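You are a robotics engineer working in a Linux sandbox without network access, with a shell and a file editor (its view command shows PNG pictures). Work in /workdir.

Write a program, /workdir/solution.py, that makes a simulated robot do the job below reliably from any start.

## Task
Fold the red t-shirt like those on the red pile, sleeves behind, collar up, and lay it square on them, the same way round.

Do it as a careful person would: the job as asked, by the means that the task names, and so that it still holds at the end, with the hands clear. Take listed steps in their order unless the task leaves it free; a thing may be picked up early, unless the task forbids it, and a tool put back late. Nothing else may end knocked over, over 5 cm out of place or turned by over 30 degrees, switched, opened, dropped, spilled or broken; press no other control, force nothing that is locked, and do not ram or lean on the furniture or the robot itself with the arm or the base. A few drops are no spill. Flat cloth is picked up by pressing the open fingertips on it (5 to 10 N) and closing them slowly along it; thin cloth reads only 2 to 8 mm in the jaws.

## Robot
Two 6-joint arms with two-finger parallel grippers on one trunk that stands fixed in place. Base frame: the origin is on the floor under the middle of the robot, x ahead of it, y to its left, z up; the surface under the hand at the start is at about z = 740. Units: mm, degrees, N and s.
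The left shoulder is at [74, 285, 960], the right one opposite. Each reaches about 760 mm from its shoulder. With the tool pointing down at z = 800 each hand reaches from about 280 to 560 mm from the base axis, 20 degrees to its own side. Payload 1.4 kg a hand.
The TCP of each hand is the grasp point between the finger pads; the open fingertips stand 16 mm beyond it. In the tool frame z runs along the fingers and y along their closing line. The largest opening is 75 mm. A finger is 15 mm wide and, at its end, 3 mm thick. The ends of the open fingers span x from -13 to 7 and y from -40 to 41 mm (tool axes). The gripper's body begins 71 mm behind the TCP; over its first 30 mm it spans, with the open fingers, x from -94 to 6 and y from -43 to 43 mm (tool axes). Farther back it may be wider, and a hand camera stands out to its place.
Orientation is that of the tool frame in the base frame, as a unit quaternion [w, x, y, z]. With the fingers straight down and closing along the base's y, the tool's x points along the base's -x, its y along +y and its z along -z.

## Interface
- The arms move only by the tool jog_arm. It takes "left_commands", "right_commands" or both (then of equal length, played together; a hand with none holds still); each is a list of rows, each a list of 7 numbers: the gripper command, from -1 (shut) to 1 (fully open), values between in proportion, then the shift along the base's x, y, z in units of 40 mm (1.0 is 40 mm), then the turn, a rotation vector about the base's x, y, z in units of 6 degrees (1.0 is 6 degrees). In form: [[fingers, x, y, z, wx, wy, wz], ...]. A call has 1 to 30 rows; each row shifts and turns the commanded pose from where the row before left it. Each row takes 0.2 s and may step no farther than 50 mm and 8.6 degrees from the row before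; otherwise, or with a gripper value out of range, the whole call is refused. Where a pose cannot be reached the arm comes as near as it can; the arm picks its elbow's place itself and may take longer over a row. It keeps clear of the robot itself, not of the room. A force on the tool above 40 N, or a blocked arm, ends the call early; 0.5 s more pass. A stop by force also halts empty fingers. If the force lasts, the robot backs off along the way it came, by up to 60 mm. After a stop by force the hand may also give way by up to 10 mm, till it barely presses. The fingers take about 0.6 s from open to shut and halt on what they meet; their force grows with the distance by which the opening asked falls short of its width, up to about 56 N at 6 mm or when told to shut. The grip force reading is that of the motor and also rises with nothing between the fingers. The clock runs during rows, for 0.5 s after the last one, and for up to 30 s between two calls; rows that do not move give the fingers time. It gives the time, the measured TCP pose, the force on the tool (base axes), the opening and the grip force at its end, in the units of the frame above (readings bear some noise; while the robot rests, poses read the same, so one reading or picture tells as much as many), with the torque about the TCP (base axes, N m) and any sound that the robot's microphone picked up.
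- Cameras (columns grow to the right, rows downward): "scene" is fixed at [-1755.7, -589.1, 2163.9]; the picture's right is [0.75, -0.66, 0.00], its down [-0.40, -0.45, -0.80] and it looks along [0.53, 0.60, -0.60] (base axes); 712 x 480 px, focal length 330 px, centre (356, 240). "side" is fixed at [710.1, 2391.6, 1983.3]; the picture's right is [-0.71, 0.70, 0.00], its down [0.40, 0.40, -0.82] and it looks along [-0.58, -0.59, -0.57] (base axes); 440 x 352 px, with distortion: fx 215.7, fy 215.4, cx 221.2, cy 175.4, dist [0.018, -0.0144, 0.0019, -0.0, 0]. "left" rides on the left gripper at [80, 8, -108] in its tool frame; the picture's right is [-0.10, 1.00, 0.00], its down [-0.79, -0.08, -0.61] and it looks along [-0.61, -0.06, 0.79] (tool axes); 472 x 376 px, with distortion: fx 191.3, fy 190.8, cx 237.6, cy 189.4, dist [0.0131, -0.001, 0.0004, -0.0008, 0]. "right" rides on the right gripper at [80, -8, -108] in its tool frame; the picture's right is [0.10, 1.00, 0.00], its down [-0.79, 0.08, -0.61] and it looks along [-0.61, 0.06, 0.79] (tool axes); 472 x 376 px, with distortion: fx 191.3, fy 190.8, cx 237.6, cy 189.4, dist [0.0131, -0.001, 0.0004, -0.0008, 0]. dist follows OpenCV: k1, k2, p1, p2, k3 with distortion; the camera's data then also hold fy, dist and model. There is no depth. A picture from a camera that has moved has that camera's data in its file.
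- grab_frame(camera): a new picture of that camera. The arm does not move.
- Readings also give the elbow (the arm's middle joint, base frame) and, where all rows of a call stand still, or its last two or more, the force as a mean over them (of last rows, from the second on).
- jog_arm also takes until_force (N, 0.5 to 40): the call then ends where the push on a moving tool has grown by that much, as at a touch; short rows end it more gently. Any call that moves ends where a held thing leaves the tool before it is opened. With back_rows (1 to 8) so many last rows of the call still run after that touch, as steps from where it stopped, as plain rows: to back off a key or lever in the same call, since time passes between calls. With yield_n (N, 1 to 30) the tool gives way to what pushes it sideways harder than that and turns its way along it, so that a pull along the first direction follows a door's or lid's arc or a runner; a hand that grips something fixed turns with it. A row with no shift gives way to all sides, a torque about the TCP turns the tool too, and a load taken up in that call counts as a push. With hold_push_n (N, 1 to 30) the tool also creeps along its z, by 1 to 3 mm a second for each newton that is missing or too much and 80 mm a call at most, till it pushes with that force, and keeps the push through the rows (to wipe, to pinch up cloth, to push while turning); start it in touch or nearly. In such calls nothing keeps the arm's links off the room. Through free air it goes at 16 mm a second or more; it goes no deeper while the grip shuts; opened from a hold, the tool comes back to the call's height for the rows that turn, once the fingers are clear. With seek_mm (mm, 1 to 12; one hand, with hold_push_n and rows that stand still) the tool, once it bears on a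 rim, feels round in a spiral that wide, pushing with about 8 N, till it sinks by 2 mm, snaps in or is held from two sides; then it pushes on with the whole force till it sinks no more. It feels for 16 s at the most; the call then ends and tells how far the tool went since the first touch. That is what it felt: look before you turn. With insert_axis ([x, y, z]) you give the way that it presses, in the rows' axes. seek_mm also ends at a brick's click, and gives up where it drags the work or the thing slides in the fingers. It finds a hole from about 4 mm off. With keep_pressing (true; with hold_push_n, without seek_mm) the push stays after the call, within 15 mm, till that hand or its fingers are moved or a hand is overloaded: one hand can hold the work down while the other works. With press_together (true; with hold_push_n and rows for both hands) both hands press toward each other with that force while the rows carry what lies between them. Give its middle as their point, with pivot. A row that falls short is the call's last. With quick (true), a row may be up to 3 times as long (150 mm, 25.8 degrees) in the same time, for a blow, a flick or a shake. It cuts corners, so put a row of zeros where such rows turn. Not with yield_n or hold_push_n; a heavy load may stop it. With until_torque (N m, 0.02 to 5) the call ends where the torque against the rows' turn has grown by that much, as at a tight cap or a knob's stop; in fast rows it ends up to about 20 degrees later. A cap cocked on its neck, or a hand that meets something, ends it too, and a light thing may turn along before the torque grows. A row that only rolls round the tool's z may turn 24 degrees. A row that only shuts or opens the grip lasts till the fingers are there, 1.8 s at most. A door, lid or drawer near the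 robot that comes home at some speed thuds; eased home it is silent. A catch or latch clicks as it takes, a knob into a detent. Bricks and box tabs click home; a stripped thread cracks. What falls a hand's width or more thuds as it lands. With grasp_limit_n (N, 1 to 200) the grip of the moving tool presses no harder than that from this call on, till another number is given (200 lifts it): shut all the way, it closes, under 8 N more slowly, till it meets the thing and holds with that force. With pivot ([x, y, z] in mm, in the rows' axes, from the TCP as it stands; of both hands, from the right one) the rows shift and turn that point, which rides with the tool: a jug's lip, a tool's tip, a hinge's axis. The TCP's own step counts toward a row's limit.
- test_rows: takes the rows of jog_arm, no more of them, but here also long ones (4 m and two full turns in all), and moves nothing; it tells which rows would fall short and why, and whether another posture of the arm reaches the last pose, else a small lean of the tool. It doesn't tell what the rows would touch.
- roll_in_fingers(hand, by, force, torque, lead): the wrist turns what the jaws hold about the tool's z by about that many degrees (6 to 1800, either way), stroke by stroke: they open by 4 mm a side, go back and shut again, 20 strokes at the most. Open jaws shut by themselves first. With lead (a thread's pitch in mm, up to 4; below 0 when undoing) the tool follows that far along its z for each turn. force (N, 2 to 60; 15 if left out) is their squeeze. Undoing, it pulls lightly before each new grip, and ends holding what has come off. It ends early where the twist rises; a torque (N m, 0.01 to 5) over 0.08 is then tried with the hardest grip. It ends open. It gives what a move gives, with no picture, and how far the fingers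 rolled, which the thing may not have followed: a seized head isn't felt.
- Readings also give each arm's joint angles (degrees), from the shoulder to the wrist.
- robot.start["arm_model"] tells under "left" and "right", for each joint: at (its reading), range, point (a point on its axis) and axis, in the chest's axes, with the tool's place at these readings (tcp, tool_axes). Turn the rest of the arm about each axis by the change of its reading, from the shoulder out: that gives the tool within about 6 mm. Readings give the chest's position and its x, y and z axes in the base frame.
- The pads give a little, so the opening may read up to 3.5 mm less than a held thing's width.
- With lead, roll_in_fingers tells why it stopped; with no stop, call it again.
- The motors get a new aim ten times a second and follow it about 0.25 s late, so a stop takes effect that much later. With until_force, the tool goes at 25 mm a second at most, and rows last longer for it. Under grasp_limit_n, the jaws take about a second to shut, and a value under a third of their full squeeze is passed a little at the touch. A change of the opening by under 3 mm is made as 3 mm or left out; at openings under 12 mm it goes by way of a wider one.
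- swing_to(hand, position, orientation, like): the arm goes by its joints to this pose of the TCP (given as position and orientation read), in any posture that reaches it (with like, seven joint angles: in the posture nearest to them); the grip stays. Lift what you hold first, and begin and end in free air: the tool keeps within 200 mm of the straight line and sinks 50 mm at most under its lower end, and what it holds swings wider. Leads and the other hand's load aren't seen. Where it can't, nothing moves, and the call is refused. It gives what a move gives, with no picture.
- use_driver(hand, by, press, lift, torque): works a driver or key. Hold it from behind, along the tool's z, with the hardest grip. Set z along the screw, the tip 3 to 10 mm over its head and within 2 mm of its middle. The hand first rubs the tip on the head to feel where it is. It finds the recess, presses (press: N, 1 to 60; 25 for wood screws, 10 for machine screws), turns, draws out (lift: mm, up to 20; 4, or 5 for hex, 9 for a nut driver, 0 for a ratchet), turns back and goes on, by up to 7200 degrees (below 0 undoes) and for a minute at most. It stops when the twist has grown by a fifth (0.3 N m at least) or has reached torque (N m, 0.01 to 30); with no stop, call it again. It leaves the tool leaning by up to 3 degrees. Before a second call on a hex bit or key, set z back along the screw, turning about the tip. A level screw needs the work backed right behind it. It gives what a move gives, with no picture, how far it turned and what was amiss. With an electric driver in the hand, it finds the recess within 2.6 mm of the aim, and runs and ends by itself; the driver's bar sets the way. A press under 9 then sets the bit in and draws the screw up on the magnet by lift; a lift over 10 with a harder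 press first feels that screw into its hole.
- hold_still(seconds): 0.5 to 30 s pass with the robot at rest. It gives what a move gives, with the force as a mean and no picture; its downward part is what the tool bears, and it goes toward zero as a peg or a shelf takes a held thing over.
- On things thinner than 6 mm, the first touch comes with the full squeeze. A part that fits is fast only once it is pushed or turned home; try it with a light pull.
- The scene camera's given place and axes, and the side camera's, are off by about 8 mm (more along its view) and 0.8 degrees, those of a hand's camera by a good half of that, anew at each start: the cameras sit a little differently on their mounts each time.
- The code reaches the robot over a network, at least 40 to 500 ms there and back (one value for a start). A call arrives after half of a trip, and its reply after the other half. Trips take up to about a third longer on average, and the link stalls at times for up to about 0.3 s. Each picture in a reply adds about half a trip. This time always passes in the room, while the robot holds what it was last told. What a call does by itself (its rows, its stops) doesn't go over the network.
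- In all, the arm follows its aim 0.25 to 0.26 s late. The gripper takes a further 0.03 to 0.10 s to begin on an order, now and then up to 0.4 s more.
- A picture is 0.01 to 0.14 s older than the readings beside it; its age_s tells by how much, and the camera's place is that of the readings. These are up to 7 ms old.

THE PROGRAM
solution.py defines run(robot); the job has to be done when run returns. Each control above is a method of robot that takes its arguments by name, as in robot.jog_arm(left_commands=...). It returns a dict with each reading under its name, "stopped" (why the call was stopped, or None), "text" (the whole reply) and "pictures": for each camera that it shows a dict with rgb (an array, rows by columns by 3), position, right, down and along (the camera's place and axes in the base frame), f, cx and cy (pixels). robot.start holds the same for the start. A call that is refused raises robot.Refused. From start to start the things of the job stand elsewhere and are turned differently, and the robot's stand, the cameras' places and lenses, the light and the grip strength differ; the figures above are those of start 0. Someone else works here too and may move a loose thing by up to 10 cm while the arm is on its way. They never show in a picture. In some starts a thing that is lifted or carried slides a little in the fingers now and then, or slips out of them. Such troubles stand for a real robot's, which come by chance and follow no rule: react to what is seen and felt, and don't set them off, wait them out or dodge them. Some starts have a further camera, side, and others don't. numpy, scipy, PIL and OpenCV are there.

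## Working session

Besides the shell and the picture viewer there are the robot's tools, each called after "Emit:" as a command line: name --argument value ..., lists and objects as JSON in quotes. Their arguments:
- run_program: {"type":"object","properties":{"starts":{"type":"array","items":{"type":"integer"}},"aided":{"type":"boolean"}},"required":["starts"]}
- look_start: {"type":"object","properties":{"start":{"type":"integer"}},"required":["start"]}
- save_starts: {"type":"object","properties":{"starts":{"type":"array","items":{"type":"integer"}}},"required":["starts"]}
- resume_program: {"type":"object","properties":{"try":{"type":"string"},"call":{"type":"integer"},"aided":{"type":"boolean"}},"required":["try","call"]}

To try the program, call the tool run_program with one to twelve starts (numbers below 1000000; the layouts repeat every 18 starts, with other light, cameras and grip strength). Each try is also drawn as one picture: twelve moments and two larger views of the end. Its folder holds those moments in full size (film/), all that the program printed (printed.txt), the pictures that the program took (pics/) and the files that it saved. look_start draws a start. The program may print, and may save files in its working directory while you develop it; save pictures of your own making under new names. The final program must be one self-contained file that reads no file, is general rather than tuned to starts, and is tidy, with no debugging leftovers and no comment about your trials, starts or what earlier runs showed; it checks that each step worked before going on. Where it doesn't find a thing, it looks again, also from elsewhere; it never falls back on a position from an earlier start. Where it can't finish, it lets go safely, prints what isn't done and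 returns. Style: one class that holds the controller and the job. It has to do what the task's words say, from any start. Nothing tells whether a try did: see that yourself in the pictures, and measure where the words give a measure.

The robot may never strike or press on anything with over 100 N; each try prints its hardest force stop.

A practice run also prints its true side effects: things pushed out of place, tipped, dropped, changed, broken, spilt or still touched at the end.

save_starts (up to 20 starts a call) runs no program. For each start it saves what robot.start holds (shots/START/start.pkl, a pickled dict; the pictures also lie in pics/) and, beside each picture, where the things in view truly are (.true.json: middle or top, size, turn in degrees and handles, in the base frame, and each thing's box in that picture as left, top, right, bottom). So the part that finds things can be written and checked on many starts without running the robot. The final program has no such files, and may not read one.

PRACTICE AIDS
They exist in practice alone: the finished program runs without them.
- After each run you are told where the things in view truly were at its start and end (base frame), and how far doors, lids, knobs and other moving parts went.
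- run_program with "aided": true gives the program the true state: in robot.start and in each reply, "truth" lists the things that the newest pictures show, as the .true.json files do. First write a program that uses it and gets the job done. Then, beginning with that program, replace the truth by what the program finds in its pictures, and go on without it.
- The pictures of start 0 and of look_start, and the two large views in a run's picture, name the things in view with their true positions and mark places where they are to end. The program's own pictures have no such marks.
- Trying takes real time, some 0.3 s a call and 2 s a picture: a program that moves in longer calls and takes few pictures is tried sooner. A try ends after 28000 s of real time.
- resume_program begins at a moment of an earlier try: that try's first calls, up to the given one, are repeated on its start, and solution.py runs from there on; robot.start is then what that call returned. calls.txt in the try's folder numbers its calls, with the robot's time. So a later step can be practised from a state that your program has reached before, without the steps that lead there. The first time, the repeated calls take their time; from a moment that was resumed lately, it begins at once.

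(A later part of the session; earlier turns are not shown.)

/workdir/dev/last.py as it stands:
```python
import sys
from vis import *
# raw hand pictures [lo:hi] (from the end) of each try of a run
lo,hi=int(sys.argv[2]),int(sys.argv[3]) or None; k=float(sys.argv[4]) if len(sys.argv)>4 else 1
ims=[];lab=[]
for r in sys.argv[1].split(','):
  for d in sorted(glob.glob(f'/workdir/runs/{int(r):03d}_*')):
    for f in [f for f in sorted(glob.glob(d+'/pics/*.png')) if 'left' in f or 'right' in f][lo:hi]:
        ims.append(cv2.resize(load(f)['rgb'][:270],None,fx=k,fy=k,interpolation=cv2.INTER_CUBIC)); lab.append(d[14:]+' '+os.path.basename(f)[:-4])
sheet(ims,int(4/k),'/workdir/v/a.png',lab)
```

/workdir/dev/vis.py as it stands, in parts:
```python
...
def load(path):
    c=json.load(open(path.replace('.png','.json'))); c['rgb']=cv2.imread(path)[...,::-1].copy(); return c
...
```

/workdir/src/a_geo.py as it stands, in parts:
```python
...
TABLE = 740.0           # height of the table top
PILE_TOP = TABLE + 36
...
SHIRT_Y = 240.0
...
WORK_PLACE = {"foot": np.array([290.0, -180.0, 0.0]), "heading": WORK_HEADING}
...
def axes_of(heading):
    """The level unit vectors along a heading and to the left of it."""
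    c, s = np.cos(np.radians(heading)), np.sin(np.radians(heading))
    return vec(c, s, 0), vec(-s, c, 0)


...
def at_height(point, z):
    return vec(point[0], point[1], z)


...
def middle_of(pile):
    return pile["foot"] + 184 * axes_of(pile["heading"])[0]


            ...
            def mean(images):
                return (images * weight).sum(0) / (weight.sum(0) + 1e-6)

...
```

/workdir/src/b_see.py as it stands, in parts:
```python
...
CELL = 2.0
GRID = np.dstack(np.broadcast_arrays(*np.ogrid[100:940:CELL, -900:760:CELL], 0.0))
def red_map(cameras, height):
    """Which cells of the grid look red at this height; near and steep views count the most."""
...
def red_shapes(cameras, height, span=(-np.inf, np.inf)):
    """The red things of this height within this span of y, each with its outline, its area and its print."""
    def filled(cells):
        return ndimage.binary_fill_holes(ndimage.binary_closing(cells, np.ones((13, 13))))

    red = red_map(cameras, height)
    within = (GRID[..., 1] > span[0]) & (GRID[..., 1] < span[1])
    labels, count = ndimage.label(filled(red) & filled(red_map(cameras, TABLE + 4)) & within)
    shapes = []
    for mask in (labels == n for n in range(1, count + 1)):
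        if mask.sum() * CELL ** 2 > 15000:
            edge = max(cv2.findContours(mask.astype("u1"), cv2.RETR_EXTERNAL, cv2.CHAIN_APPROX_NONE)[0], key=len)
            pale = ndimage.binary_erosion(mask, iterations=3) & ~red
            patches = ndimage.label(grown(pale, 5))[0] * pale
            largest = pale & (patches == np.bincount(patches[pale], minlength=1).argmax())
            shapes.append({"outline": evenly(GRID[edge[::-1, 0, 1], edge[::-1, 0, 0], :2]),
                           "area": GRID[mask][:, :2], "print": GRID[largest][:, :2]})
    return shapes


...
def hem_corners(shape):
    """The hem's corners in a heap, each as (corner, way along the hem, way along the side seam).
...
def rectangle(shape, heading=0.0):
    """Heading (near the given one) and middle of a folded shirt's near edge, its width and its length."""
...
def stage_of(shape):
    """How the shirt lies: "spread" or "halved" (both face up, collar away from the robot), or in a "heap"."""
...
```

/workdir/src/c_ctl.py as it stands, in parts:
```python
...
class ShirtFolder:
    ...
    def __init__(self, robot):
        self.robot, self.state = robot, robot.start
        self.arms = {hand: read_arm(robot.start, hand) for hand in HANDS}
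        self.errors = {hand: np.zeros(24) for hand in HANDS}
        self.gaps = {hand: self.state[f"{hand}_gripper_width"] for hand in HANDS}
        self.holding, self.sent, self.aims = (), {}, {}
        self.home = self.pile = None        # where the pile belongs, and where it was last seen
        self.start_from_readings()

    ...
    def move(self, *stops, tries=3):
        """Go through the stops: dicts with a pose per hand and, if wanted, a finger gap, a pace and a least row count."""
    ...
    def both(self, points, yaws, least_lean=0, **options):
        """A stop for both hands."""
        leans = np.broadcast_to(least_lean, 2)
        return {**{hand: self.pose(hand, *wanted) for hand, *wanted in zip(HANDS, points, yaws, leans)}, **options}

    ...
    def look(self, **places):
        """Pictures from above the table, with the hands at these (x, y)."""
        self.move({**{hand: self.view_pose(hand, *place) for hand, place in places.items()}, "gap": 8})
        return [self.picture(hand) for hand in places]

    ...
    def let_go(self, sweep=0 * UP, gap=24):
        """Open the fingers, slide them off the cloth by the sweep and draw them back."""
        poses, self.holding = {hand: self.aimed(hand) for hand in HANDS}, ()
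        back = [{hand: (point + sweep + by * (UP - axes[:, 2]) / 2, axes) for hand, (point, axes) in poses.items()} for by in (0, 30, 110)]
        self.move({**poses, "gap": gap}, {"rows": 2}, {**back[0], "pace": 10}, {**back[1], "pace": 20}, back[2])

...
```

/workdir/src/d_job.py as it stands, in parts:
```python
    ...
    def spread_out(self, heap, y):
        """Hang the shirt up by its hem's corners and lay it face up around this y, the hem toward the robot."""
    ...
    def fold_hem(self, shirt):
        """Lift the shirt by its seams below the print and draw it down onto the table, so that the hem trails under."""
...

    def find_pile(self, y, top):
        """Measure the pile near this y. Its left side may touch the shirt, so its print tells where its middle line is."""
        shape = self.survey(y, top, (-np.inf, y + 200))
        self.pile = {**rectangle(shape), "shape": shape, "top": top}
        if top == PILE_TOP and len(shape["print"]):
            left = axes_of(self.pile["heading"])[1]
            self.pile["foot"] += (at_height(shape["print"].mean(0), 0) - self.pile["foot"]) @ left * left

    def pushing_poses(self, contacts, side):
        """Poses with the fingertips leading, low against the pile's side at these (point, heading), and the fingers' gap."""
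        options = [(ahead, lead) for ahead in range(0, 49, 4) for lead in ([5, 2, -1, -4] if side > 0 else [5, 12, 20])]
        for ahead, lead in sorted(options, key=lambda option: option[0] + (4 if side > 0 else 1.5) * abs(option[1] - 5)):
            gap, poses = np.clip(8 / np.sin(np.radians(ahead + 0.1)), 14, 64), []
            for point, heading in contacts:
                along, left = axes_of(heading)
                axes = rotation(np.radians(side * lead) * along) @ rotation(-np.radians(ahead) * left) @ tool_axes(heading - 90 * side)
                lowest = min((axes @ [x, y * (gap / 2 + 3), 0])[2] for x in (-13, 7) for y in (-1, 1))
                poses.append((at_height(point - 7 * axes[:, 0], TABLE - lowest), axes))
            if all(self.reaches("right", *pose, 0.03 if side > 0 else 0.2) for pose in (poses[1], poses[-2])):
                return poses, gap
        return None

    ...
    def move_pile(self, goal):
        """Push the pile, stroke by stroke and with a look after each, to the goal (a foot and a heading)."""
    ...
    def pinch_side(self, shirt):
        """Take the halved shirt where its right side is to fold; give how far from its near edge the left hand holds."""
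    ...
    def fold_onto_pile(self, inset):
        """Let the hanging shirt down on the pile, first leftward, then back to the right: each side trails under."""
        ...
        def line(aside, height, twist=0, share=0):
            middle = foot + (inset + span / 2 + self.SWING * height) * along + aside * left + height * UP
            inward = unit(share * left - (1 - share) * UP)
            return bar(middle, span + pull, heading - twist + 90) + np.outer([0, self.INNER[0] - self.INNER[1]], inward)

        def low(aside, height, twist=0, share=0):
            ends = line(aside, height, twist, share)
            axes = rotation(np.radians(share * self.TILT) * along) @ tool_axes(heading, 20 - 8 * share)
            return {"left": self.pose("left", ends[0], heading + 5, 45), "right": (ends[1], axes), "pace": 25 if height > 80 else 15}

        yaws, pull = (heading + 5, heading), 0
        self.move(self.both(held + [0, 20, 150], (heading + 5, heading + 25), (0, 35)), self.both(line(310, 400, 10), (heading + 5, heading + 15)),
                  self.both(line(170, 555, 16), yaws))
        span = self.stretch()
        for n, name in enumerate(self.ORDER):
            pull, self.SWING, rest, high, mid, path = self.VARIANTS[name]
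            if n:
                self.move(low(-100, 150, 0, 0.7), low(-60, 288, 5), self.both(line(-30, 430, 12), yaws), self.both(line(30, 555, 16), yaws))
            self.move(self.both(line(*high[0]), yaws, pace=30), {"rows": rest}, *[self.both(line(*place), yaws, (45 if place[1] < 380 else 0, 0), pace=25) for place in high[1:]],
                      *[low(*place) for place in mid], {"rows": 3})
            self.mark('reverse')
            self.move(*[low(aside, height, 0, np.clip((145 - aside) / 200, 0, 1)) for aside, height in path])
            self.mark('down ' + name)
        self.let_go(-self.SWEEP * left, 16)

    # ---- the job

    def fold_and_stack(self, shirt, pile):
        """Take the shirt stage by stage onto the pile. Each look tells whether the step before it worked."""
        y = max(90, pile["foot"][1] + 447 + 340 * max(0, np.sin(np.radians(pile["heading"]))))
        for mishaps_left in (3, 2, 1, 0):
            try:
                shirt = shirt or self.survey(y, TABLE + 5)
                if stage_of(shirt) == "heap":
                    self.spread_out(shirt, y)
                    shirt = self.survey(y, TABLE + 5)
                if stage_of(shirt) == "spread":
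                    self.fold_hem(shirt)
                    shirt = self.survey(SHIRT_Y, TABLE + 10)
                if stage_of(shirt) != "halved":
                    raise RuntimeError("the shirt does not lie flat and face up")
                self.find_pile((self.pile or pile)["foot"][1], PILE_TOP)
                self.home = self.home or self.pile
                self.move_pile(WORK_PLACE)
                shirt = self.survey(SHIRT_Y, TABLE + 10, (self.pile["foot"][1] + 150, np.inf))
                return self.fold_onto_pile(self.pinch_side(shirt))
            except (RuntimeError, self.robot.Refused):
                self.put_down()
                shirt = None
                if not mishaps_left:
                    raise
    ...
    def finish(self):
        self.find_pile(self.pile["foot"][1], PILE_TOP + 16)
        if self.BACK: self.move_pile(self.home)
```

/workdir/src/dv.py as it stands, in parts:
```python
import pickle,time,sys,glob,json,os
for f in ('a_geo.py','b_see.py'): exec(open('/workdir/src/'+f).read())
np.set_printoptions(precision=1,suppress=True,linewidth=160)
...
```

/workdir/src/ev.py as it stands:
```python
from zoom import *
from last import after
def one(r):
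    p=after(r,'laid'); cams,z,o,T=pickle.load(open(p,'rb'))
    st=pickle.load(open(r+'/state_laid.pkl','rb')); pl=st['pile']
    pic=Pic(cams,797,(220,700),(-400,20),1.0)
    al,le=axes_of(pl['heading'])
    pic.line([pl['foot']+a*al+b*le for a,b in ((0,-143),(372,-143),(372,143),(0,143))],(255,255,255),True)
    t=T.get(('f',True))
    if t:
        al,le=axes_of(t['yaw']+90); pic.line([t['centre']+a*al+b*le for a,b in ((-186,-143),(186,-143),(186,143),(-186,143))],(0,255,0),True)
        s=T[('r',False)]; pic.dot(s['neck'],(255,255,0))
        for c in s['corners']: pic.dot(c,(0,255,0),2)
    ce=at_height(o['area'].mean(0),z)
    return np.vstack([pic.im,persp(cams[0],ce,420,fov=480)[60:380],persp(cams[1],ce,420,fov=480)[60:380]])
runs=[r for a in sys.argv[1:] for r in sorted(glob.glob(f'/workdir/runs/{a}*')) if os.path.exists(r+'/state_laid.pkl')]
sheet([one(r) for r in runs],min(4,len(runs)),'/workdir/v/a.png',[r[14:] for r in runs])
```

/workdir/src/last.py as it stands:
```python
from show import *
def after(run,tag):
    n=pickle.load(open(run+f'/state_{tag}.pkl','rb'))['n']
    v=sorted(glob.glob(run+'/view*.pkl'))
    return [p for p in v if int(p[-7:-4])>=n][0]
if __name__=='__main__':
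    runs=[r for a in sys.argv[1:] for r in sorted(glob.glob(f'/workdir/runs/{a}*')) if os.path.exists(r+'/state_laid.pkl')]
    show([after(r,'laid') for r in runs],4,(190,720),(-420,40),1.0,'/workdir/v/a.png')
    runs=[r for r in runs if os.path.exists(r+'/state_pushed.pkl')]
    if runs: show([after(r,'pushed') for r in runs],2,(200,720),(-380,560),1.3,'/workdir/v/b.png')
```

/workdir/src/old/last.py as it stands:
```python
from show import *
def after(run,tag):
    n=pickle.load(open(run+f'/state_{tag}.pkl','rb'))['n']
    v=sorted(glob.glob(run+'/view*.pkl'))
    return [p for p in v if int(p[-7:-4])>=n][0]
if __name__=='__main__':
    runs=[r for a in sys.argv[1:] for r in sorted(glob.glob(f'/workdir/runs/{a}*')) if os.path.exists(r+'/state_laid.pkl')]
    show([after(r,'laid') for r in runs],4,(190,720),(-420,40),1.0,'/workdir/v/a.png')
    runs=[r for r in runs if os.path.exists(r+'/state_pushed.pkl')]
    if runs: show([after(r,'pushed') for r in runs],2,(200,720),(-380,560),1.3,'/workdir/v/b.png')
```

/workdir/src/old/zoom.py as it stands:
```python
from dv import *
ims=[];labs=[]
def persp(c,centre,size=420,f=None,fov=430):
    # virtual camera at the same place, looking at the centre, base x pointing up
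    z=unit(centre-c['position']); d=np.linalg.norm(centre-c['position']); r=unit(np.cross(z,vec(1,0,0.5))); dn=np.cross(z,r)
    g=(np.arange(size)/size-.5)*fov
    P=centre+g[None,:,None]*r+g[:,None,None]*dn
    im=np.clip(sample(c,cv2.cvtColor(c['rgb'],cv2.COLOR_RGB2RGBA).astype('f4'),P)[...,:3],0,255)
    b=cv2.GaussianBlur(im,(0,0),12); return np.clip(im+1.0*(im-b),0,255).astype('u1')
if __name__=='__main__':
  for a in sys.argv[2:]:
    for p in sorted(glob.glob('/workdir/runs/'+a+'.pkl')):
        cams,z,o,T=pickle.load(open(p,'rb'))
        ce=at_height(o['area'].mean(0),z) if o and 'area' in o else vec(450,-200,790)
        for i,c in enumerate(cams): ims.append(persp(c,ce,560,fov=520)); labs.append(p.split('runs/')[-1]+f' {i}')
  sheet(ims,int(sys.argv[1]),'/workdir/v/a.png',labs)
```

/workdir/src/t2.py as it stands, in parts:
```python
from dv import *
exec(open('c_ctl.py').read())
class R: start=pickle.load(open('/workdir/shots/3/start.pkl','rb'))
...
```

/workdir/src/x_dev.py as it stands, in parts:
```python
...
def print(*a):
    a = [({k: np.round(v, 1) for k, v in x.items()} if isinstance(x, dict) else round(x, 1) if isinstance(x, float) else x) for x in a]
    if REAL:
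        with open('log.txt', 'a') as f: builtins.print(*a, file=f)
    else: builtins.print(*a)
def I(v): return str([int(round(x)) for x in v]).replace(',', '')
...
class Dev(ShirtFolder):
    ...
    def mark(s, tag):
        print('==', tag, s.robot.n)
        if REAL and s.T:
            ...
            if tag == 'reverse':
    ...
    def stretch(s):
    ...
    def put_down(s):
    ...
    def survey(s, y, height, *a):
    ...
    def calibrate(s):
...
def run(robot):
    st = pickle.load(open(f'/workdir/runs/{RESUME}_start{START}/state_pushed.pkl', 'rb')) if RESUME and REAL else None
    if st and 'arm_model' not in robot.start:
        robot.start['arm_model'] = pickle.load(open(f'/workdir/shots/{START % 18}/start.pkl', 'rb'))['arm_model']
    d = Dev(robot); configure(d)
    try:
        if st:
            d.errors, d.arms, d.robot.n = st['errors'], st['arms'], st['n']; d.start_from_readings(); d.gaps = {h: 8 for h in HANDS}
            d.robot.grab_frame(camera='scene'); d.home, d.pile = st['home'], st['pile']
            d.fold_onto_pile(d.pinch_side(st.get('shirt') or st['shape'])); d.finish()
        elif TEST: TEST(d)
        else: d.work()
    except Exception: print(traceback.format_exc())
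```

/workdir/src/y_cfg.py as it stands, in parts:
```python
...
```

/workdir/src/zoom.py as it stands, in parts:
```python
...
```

View /workdir/v/a.png

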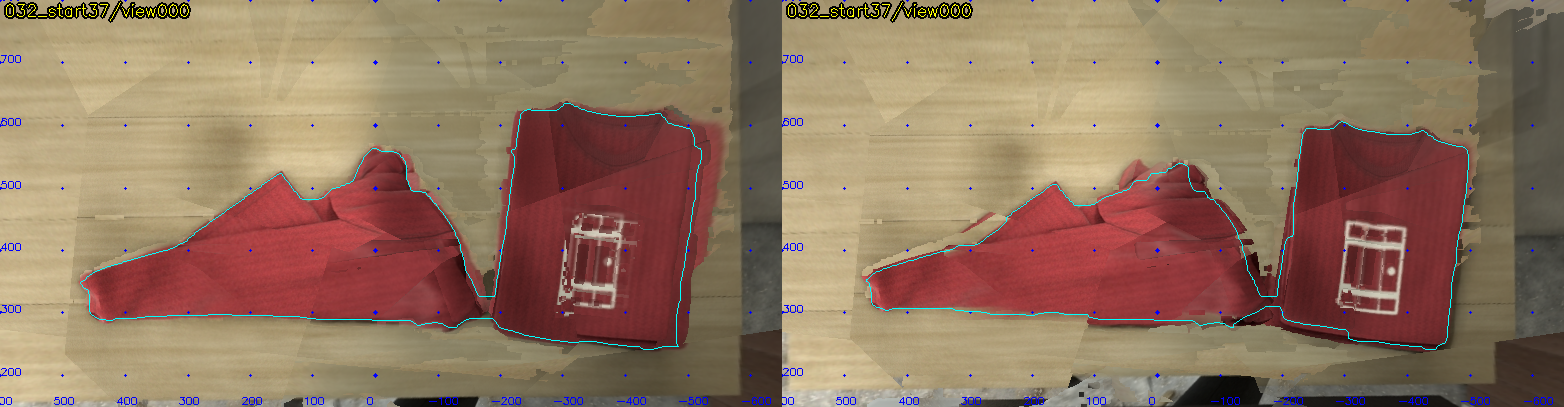

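```bash
cd /workdir/src; cp d_job.py old/d_job_032.py; cp b_see.py old/b_see_032.py; python3 - <<'E'
s=open('b_see.py').read()
old=s[s.index('    """The red things of this height'):s.index('        if mask.sum() * CELL')]
new='''    """The red things of this height within this span of y, each with its outline, its area and its print.

    Things that touch are parted at the narrow place between them.
    """
    def filled(cells):
        return ndimage.binary_fill_holes(ndimage.binary_closing(cells, np.ones((13, 13))))

    red = red_map(cameras, height)
    cloth = filled(red) & filled(red_map(cameras, TABLE + 4)) & (GRID[..., 1] > span[0]) & (GRID[..., 1] < span[1])
    cores, count = ndimage.label(ndimage.distance_transform_edt(cloth) * CELL > 45)
    owner = cloth * cores[tuple(ndimage.distance_transform_edt(cores == 0, return_indices=True)[1])]
    shapes = []
    for mask in (ndimage.binary_propagation(cores == n, mask=owner == n) for n in range(1, count + 1)):
'''
s=s.replace(old,new)
s+='''

def stacking_fault(shape, pile):
    """What is amiss with the shirt that lies on top in this shape, given the pile as it was before; else None."""
    axes = np.array(axes_of(pile["heading"]))[:, :2].T
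    ahead, aside = ((shape["outline"] - pile["foot"][:2]) @ axes).T
    if len(shape["print"]) * CELL ** 2 < 1200:
        return "it does not lie face up"
    if abs(((shape["print"].mean(0) - pile["foot"][:2]) @ axes)[1]) > 25:
        return "it does not lie in the middle of the pile"
    if max(np.abs(aside).max() - pile["width"] / 2, -ahead.min(), ahead.max() - pile["length"]) > 30:
        return "it sticks out over the pile"
    return None
'''
open('b_see.py','w').write(s)

s=open('d_job.py').read()
old=s[s.index('    def find_pile'):s.index('    def pushing_poses')]
new='''    def find_pile(self, y, top):
        """Measure the pile near this y. Its left side may touch the shirt, so its print tells where its middle line is."""
        shape = self.survey(y, top, (-np.inf, y + 200))
        pile = {**rectangle(shape), "shape": shape, "top": top}
        if top == PILE_TOP and len(shape["print"]):
            left = axes_of(pile["heading"])[1]
            pile["foot"] += (at_height(shape["print"].mean(0), 0) - pile["foot"]) @ left * left
        if abs(pile["foot"][1] - y) > 200 or not 290 < pile["length"] < 430:
            raise RuntimeError("the pile is not to be seen where it should stand")
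        self.pile = pile

'''
s=s.replace(old,new)
old=s[s.index('        yaws, pull = (heading + 5, heading), 0'):]
new='''        yaws, pull = (heading + 5, heading), 0
        self.move(self.both(held + [0, 20, 150], (heading + 5, heading + 25), (0, 35)), self.both(line(310, 400, 10), (heading + 5, heading + 15)),
                  self.both(line(170, 555, 16), yaws))
        span, pull = self.stretch(), self.PULL
        high = [self.both(line(*place), yaws, (lean, 0), pace=25) for *place, lean in self.HIGH]
        self.move(high[0], {"rows": 10}, *high[1:], *[low(*place) for place in self.MID], {"rows": 3})
        self.mark('reverse')
        self.move(*[low(aside, height, 0, np.clip((145 - aside) / 200, 0, 1)) for aside, height in self.PATH])
        self.mark('down')
        self.let_go(-self.SWEEP * left, 16)

    # ---- the job

    def find_things(self):
        """Calibrate, and tell the shirt from the pile that stands to its right; give the shirt."""
        cameras = self.calibrate()
        for y in (-150, 150, None):
            shirts, piles = (sorted(red_shapes(cameras, height), key=lambda shape: shape["area"][:, 1].mean())
                             for height in (TABLE + 4, PILE_TOP))
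            if len(shirts) > 1 and piles:
                self.pile = {**rectangle(piles[0]), "top": PILE_TOP}
                return shirts[-1]
            if y is None:
                raise RuntimeError("the shirt and the pile are not both to be seen")
            cameras += self.look(left=(400, y + 230, 1090, 0, 20), right=(400, y - 230, 1090, 0, 20))

    def find_shirt(self, y, height):
        return self.survey(y, height, (self.pile["foot"][1] + 150, np.inf))

    def prepare(self, shirt):
        """Take the shirt, stage by stage, until it hangs ready over the pile. Each look tells whether the step before worked."""
        y = max(90, self.pile["foot"][1] + 447 + 340 * max(0, np.sin(np.radians(self.pile["heading"]))))
        shirt = shirt or self.find_shirt(y, TABLE + 5)
        if stage_of(shirt) == "heap":
            self.spread_out(shirt, y)
            shirt = self.find_shirt(y, TABLE + 5)
        if stage_of(shirt) == "spread":
            self.fold_hem(shirt)
            shirt = self.find_shirt(SHIRT_Y, TABLE + 10)
        if stage_of(shirt) != "halved":
            raise RuntimeError("the shirt does not lie flat and face up")
        self.find_pile(self.pile["foot"][1], PILE_TOP)
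        self.home = self.home or self.pile
        self.move_pile(WORK_PLACE)
        self.fold_onto_pile(self.pinch_side(self.find_shirt(SHIRT_Y, TABLE + 10)))

    def stack_shirt(self):
        shirt = self.find_things()
        for tries_left in (3, 2, 1, 0):
            try:
                self.prepare(shirt)
                break
            except self.troubles:
                self.put_down()
                shirt = None
                if not tries_left:
                    raise
        below = {**self.home, "foot": self.pile["foot"], "heading": self.pile["heading"]}
        self.find_pile(below["foot"][1], PILE_TOP + 16)
        fault = stacking_fault(self.pile["shape"], below)
        if fault:
            raise RuntimeError(fault)

    def return_pile(self):
        for tries_left in (2, 1, 0):
            try:
                return self.home and self.move_pile(self.home)
            except self.troubles:
                self.put_down()
                if not tries_left:
                    raise
                self.find_pile(self.pile["foot"][1], self.pile["top"])

    def work(self):
        for step, goal in ((self.stack_shirt, "the shirt folded neatly on the pile"), (self.return_pile, "the pile back in its place")):
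            try:
                step()
            except self.troubles as trouble:
                print(f"Not done: {goal} ({trouble}).")
'''
s=s.replace(old,new); open('d_job.py','w').write(s)
s=open('c_ctl.py').read()
s=s.replace("        self.robot, self.state = robot, robot.start\n","        self.robot, self.state = robot, robot.start\n        self.troubles = (RuntimeError, robot.Refused)\n")
open('c_ctl.py','w').write(s)
s=open('x_dev.py').read()
s=s.replace("d.fold_onto_pile(d.pinch_side(st.get('shirt') or st['shape'])); d.finish()","d.fold_onto_pile(d.pinch_side(st['shirt'])); d.find_pile(d.pile['foot'][1], PILE_TOP + 16)")
open('x_dev.py','w').write(s)
E
cat > y_full.py <<'E'
RESUME = None
def configure(d):
    d.D, d.TWIST, d.INNER, d.NEAR, d.FAR, d.GAP = 69, 2.0, (117, 101), 16, 275, (40, 72)
    d.TILT, d.SWING, d.SWEEP, d.PULL, d.SHIFT = 55, 0.055, 14, 12, 6
    d.HEM = [(420,385),(418,345),(392,305),(358,268),(285,228),(200,178),(112,110),(50,52),(18,18),(0,0)]
    d.HIGH = [(-45, 555, 16, 0), (-45, 480, 14, 0), (-25, 400, 10, 0), (15, 340, 7, 45)]
    d.MID = [(85, 300, 6), (155, 288, 5), (212, 288, 4)]
    d.PATH = [(150, 282), (107, 260), (58, 174), (23, 100), (-3, 58), (-65, 42), (-130, 32), (-135, 22)]
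TEST = None
E
sed -i 's/(inset + span \/ 2 + self.SWING/(inset + self.SHIFT + span \/ 2 + self.SWING/' d_job.py
cat > y_look.py <<'E'
def TEST(d):
    shirt = d.find_things(); T = d.robot.truth; found = hem_corners(shirt)
    print('LOOK', stage_of(shirt), 'pile', I(middle_of(d.pile)[:2]), round(d.pile['heading']), [(I(t['centre'][:2]), t['yaw'] + 90) for k, t in T.items() if k == ('f', True)],
          'hem', found and (I(found[0][0]), I(found[1][0])), *[I(c[:2]) for c in T[('r', False)]['own_corners'][:2]])
E
cat > t9.py <<'E'
from dv import *
seen=set()
for p in sorted(glob.glob('/workdir/runs/0[23]*/view000.pkl'))[::-1]:
    n=int(p.split('start')[1].split('/')[0])
    if n in seen: continue
    seen.add(n)
    cams,z,o,T=pickle.load(open(p,'rb'))
    shirts,piles=(sorted(red_shapes(cams,h),key=lambda s:s['area'][:,1].mean()) for h in (744,776)); b=rectangle(piles[0]); f=hem_corners(shirts[-1]); t=T.get(('f',True))
    print(n%18,len(shirts),len(piles),stage_of(shirts[-1]),middle_of(b)[:2],round(b['heading']),round(b['width']),round(b['length']),t and (t['centre'][:2],t['yaw']+90),f and (f[0][0],f[1][0]),[c[:2] for c in T[('r',False)]['own_corners'][:2]])
E
python3 t9.py | sort -n; cp y_full.py y_cfg.py; sh ../mk
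```

```text
0 2 2 heap [ 495.5 -550.9] 0 271 330 ([495.0, -555.0], 2.0) (array([408. , 271.2]), array([529.2, -68.9])) [[383.0, 272.0], [523.0, -69.0]]
0 2 2 heap [ 495.8 -552.1] 0 272 328 ([495.0, -555.0], 2.0) (array([404.8, 270.8]), array([526.9, -67.2])) [[383.0, 272.0], [523.0, -69.0]]
1 2 2 heap [ 439.8 -349.2] -7 269 345 ([426.0, -353.0], -8.0) (array([356.2, 472.7]), array([525.7, 152.3])) [[336.0, 467.0], [519.0, 147.0]]
2 2 2 heap [ 376.9 -532.4] -1 273 328 ([370.0, -538.0], -1.0) (array([512.7, 355.9]), array([549.3,  -4.9])) [[507.0, 354.0], [558.0, -12.0]]
2 2 2 heap [ 379.2 -531.6] -1 274 330 ([370.0, -538.0], -1.0) (array([515.1, 357.5]), array([552.2,  -3.8])) [[507.0, 354.0], [558.0, -12.0]]
3 2 2 heap [ 463.8 -453. ] 0 274 334 ([464.0, -454.0], 2.0) (array([375.9, 396.6]), array([523.5,  67.7])) [[357.0, 395.0], [524.0, 67.0]]
5 2 2 heap [ 425.9 -583.7] 7 274 331 ([413.0, -582.0], 8.0) (array([398. , 271.4]), array([549.5, -59.5])) [[370.0, 272.0], [540.0, -55.0]]
5 2 2 heap [ 428.2 -582. ] 6 271 328 ([413.0, -582.0], 8.0) (array([399. , 272.2]), array([550.8, -57.6])) [[370.0, 272.0], [540.0, -55.0]]
6 2 2 heap [ 502.3 -421.5] 4 275 340 ([510.0, -426.0], 5.0) (array([422.3, 483.3]), array([572. , 155.5])) [[417.0, 480.0], [584.0, 152.0]]
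7 2 2 heap [ 472.1 -370.4] 4 272 343 ([477.0, -374.0], 5.0) (array([482.4, 502. ]), array([599.6, 162.8])) [[461.0, 505.0], [600.0, 163.0]]
9 2 2 heap [ 547.2 -524.2] -4 275 325 ([561.0, -520.0], -1.0) (array([583.4, 333.4]), array([632.6, -23.4])) [[562.0, 346.0], [637.0, -15.0]]
9 2 2 heap [ 547.4 -524.8] -4 274 324 ([561.0, -520.0], -1.0) (array([584.4, 332.6]), array([632.7, -23.9])) [[562.0, 346.0], [637.0, -15.0]]
10 2 2 heap [ 491.4 -448.5] 17 275 350 ([486.0, -451.0], 19.0) (array([470.6, 409.1]), array([572.4,  61. ])) [[442.0, 407.0], [561.0, 58.0]]
10 2 2 heap [ 493.7 -444.6] 18 270 346 ([486.0, -451.0], 19.0) (array([469.8, 409. ]), array([570.9,  62.9])) [[442.0, 407.0], [561.0, 58.0]]
11 2 2 heap [ 523.2 -516.7] 2 271 327 ([502.0, -538.0], 2.0) (array([557.5, 329.6]), array([608.7, -27. ])) [[547.0, 315.0], [604.0, -49.0]]
11 2 2 heap [ 523.3 -511.6] 3 271 326 ([502.0, -538.0], 2.0) (array([553.5, 334.5]), array([608. , -21.7])) [[547.0, 315.0], [604.0, -49.0]]
15 2 2 heap [ 466.9 -535.5] 2 271 329 ([477.0, -548.0], 4.0) (array([404.4, 345.3]), array([510.4,   0.1])) [[406.0, 342.0], [527.0, -7.0]]
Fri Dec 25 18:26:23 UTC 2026
```

Emit:
run_program --starts '[37,52,53,40]' --aided true

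```text
start 37: the program ran to its end; ended at 262 s after 133 calls; force stops 0; side effects: none; picture: runs/033_start37/film.png
truly, at the start (base frame, mm): red t-shirt middle [389.0, 81.0, 756.0], its own corners (two of the hem, then the upper outer ends) [[336.0, 467.0, 743.0], [519.0, 147.0, 742.0], [535.0, 19.0, 741.0], [475.0, -60.0, 741.0]], the middle of its top edge [271.0, -129.0, 746.0], 32% lying open; folded red t-shirt middle [426.0, -353.0, 769.0], turned -98.0 degrees; folded red t-shirt middle [431.0, -353.0, 749.0], turned -100.0 degrees
truly, at the end (base frame, mm): red t-shirt middle [425.0, -340.0, 794.0], its own corners (two of the hem, then the upper outer ends) [[480.0, -387.0, 790.0], [543.0, -467.0, 785.0], [520.0, -327.0, 792.0], [480.0, -374.0, 780.0]], the middle of its top edge [606.0, -354.0, 781.0], 30% lying open; folded red t-shirt middle [436.0, -346.0, 769.0], turned -97.0 degrees; folded red t-shirt middle [439.0, -352.0, 749.0], turned -98.0 degrees

start 52: the program ran to its end; ended at 284 s after 163 calls; force stops 0; side effects: none; picture: runs/033_start52/film.png
truly, at the start (base frame, mm): red t-shirt middle [400.0, -3.0, 756.0], its own corners (two of the hem, then the upper outer ends) [[330.0, 381.0, 743.0], [527.0, 69.0, 742.0], [549.0, -59.0, 741.0], [492.0, -140.0, 741.0]], the middle of its top edge [291.0, -218.0, 746.0], 33% lying open; folded red t-shirt middle [399.0, -439.0, 769.0], turned -95.0 degrees; folded red t-shirt middle [404.0, -442.0, 749.0], turned -97.0 degrees
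truly, at the end (base frame, mm): red t-shirt middle [390.0, -451.0, 791.0], its own corners (two of the hem, then the upper outer ends) [[508.0, -364.0, 781.0], [484.0, -497.0, 796.0], [508.0, -447.0, 781.0], [416.0, -467.0, 782.0]], the middle of its top edge [576.0, -454.0, 781.0], 31% lying open; folded red t-shirt middle [407.0, -446.0, 769.0], turned -96.0 degrees; folded red t-shirt middle [411.0, -449.0, 749.0], turned -97.0 degrees

start 53: the program ran to its end; ended at 287 s after 147 calls; force stops 0; side effects: none; picture: runs/033_start53/film.png
truly, at the start (base frame, mm): red t-shirt middle [473.0, 101.0, 756.0], its own corners (two of the hem, then the upper outer ends) [[453.0, 490.0, 743.0], [608.0, 156.0, 742.0], [613.0, 26.0, 741.0], [547.0, -47.0, 741.0]], the middle of its top edge [337.0, -98.0, 746.0], 33% lying open; folded red t-shirt middle [491.0, -362.0, 769.0], turned -86.0 degrees; folded red t-shirt middle [495.0, -355.0, 749.0], turned -89.0 degrees
truly, at the end (base frame, mm): red t-shirt middle [483.0, -348.0, 792.0], its own corners (two of the hem, then the upper outer ends) [[570.0, -371.0, 785.0], [622.0, -429.0, 794.0], [562.0, -331.0, 803.0], [544.0, -374.0, 780.0]], the middle of its top edge [668.0, -315.0, 781.0], 30% lying open; folded red t-shirt middle [500.0, -349.0, 769.0], turned -86.0 degrees; folded red t-shirt middle [503.0, -345.0, 749.0], turned -87.0 degrees

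start 40: the program ran to its end; ended at 291 s after 163 calls; force stops 0; side effects: none; picture: runs/033_start40/film.png
truly, at the start (base frame, mm): red t-shirt middle [418.0, -73.0, 756.0], its own corners (two of the hem, then the upper outer ends) [[475.0, 313.0, 743.0], [561.0, -46.0, 742.0], [541.0, -174.0, 741.0], [461.0, -233.0, 741.0]], the middle of its top edge [246.0, -242.0, 746.0], 33% lying open; folded red t-shirt middle [417.0, -497.0, 769.0], turned -99.0 degrees; folded red t-shirt middle [421.0, -495.0, 749.0], turned -102.0 degrees
truly, at the end (base frame, mm): red t-shirt middle [437.0, -513.0, 792.0], its own corners (two of the hem, then the upper outer ends) [[563.0, -503.0, 789.0], [538.0, -597.0, 797.0], [506.0, -596.0, 786.0], [519.0, -528.0, 780.0]], the middle of its top edge [619.0, -526.0, 765.0], 29% lying open; folded red t-shirt middle [427.0, -496.0, 769.0], turned -99.0 degrees; folded red t-shirt middle [430.0, -500.0, 749.0], turned -100.0 degrees
```

```bash
cd /workdir/src; cat > rep.sh <<'E'
for d in /workdir/runs/$1*; do echo == ${d##*/}; grep -h "MISH\|Error\|Not done" $d/log.txt; grep -h "halved" $d/log.txt | tail -1 | cut -c1-175; sed -n '/saved pushed/,/saved laid/p' $d/log.txt | grep "axis\|^#" | sed -n '1p;3p;4p' | cut -c1-120; grep -B1 "== hang" $d/log.txt | tail -2 | head -1; grep -h "LAY" $d/log.txt; grep -h "^   REL" $d/log.txt | sed -n '1p;$p'; done
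E
sh rep.sh 033; python3 ev.py 033
```

```text
== 033_start37
   view092 halved {'heading': -4.4, 'foot': array([274.4, 240.8,   0. ]), 'width': 519.7, 'length': 377.3} [626 172 742][545 485 742] [532 8 742] [457 -38 756] [571 460 741] o
 [629.2 102.6]] axis -10.4 weft -8.0 warp -10.0
#98 883s t189.0 r[527 65 749] e[10 10 19] w7.0
#99 904s t191.0 r[523 66 756] e[-4 0 -4] w6.9
#104 1043s t204.2 l[337 19 1332] e[5 0 -4] w1.5 r[587 -66 1317] e[-5 5 -4] w6.7
   LAY down REL NR[-173 -131] FR[165 -115] FL[151 151] NL[-197 112] neck [167 18] own [50 -32] [120 -99] [81 33] [48 -18] top 823.0
   REL NR[-163 -134] FR[167 -120] FL[159 145] NL[-197 113] neck [167 18] own [50 -32] [121 -103] [81 34] [48 -18]
   REL NR[-165 -132] FR[168 -123] FL[161 140] NL[-195 114] neck [170 13] own [49 -35] [121 -107] [81 29] [47 -22]
== 033_start40
   view106 halved {'heading': -6.1, 'foot': array([277.9, 255.4,   0. ]), 'width': 498.1, 'length': 360.9} [632 228 742][582 422 745] [536 -4 742] [512 30 751] [554 502 752] o
 [629.9 152. ]] axis -2.8 weft -3.0 warp -5.5
#112 853s t198.3 r[549 96 746] e[8 5 17] w6.6
#113 870s t200.3 r[546 101 760] e[-4 5 2] w6.4
#120 1025s t216.3 l[365 15 1324] e[8 0 -13] w2.0 r[622 -76 1317] e[-4 6 -4] w6.4
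   LAY down REL NR[-159 -133] FR[164 -142] FL[193 128] NL[-156 112] neck [184 8] own [136 23] [125 -78] [95 -77] [96 -7] top 821.0
   REL NR[-157 -139] FR[168 -146] FL[193 128] NL[-156 112] neck [184 8] own [136 24] [126 -75] [95 -77] [96 -7]
   REL NR[-159 -145] FR[165 -155] FL[194 120] NL[-155 105] neck [194 0] own [135 14] [125 -82] [94 -86] [96 -17]
== 033_start52
   view108 halved {'heading': -2.8, 'foot': array([279. , 241.8,   0. ]), 'width': 511.9, 'length': 374.3} [659 202 742][586 412 751] [501 -34 741] [521 -39 741] [562 429 741]
 [649.7 157.7]] axis -3.1 weft 0.5 warp -1.5
#114 867s t195.2 r[550 105 745] e[7 8 15] w4.9
#115 885s t197.1 r[544 105 750] e[-6 0 -6] w4.9
#120 1017s t210.5 l[360 14 1325] e[10 -2 -12] w3.6 r[603 -66 1317] e[-5 7 -4] w4.9
   LAY down REL NR[-162 -138] FR[156 -117] FL[126 157] NL[-206 116] neck [166 6] own [92 95] [82 -43] [101 11] [10 -19] top 833.0
   REL NR[-168 -148] FR[168 -114] FL[126 157] NL[-206 117] neck [165 7] own [92 95] [82 -42] [100 11] [10 -19]
   REL NR[-169 -150] FR[169 -116] FL[127 150] NL[-206 115] neck [169 10] own [92 92] [82 -43] [101 10] [11 -20]
== 033_start53
   view106 halved {'heading': -5.2, 'foot': array([274.4, 247.7,   0. ]), 'width': 521.4, 'length': 364.5} [629 192 742][569 461 745] [537 24 741] [419 -29 741] [566 527 756] 
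 [619.  117.8]] axis -8.8 weft -7.0 warp -8.5
#112 1007s t211.0 r[529 68 748] e[8 6 20] w6.8
#113 1026s t213.0 r[526 69 759] e[-3 1 -1] w6.5
#118 1204s t230.6 l[361 8 1326] e[6 0 -9] w1.7 r[607 -85 1317] e[-5 4 -4] w6.5
   LAY down REL NR[-178 -132] FR[146 -133] FL[163 134] NL[-191 119] neck [156 25] own [68 -26] [113 -89] [63 14] [42 -26] top 823.0
   REL NR[-165 -138] FR[149 -135] FL[163 135] NL[-191 122] neck [156 25] own [68 -26] [113 -88] [63 14] [42 -26]
   REL NR[-165 -141] FR[152 -136] FL[162 134] NL[-191 119] neck [170 22] own [68 -27] [116 -88] [63 14] [42 -28]
```

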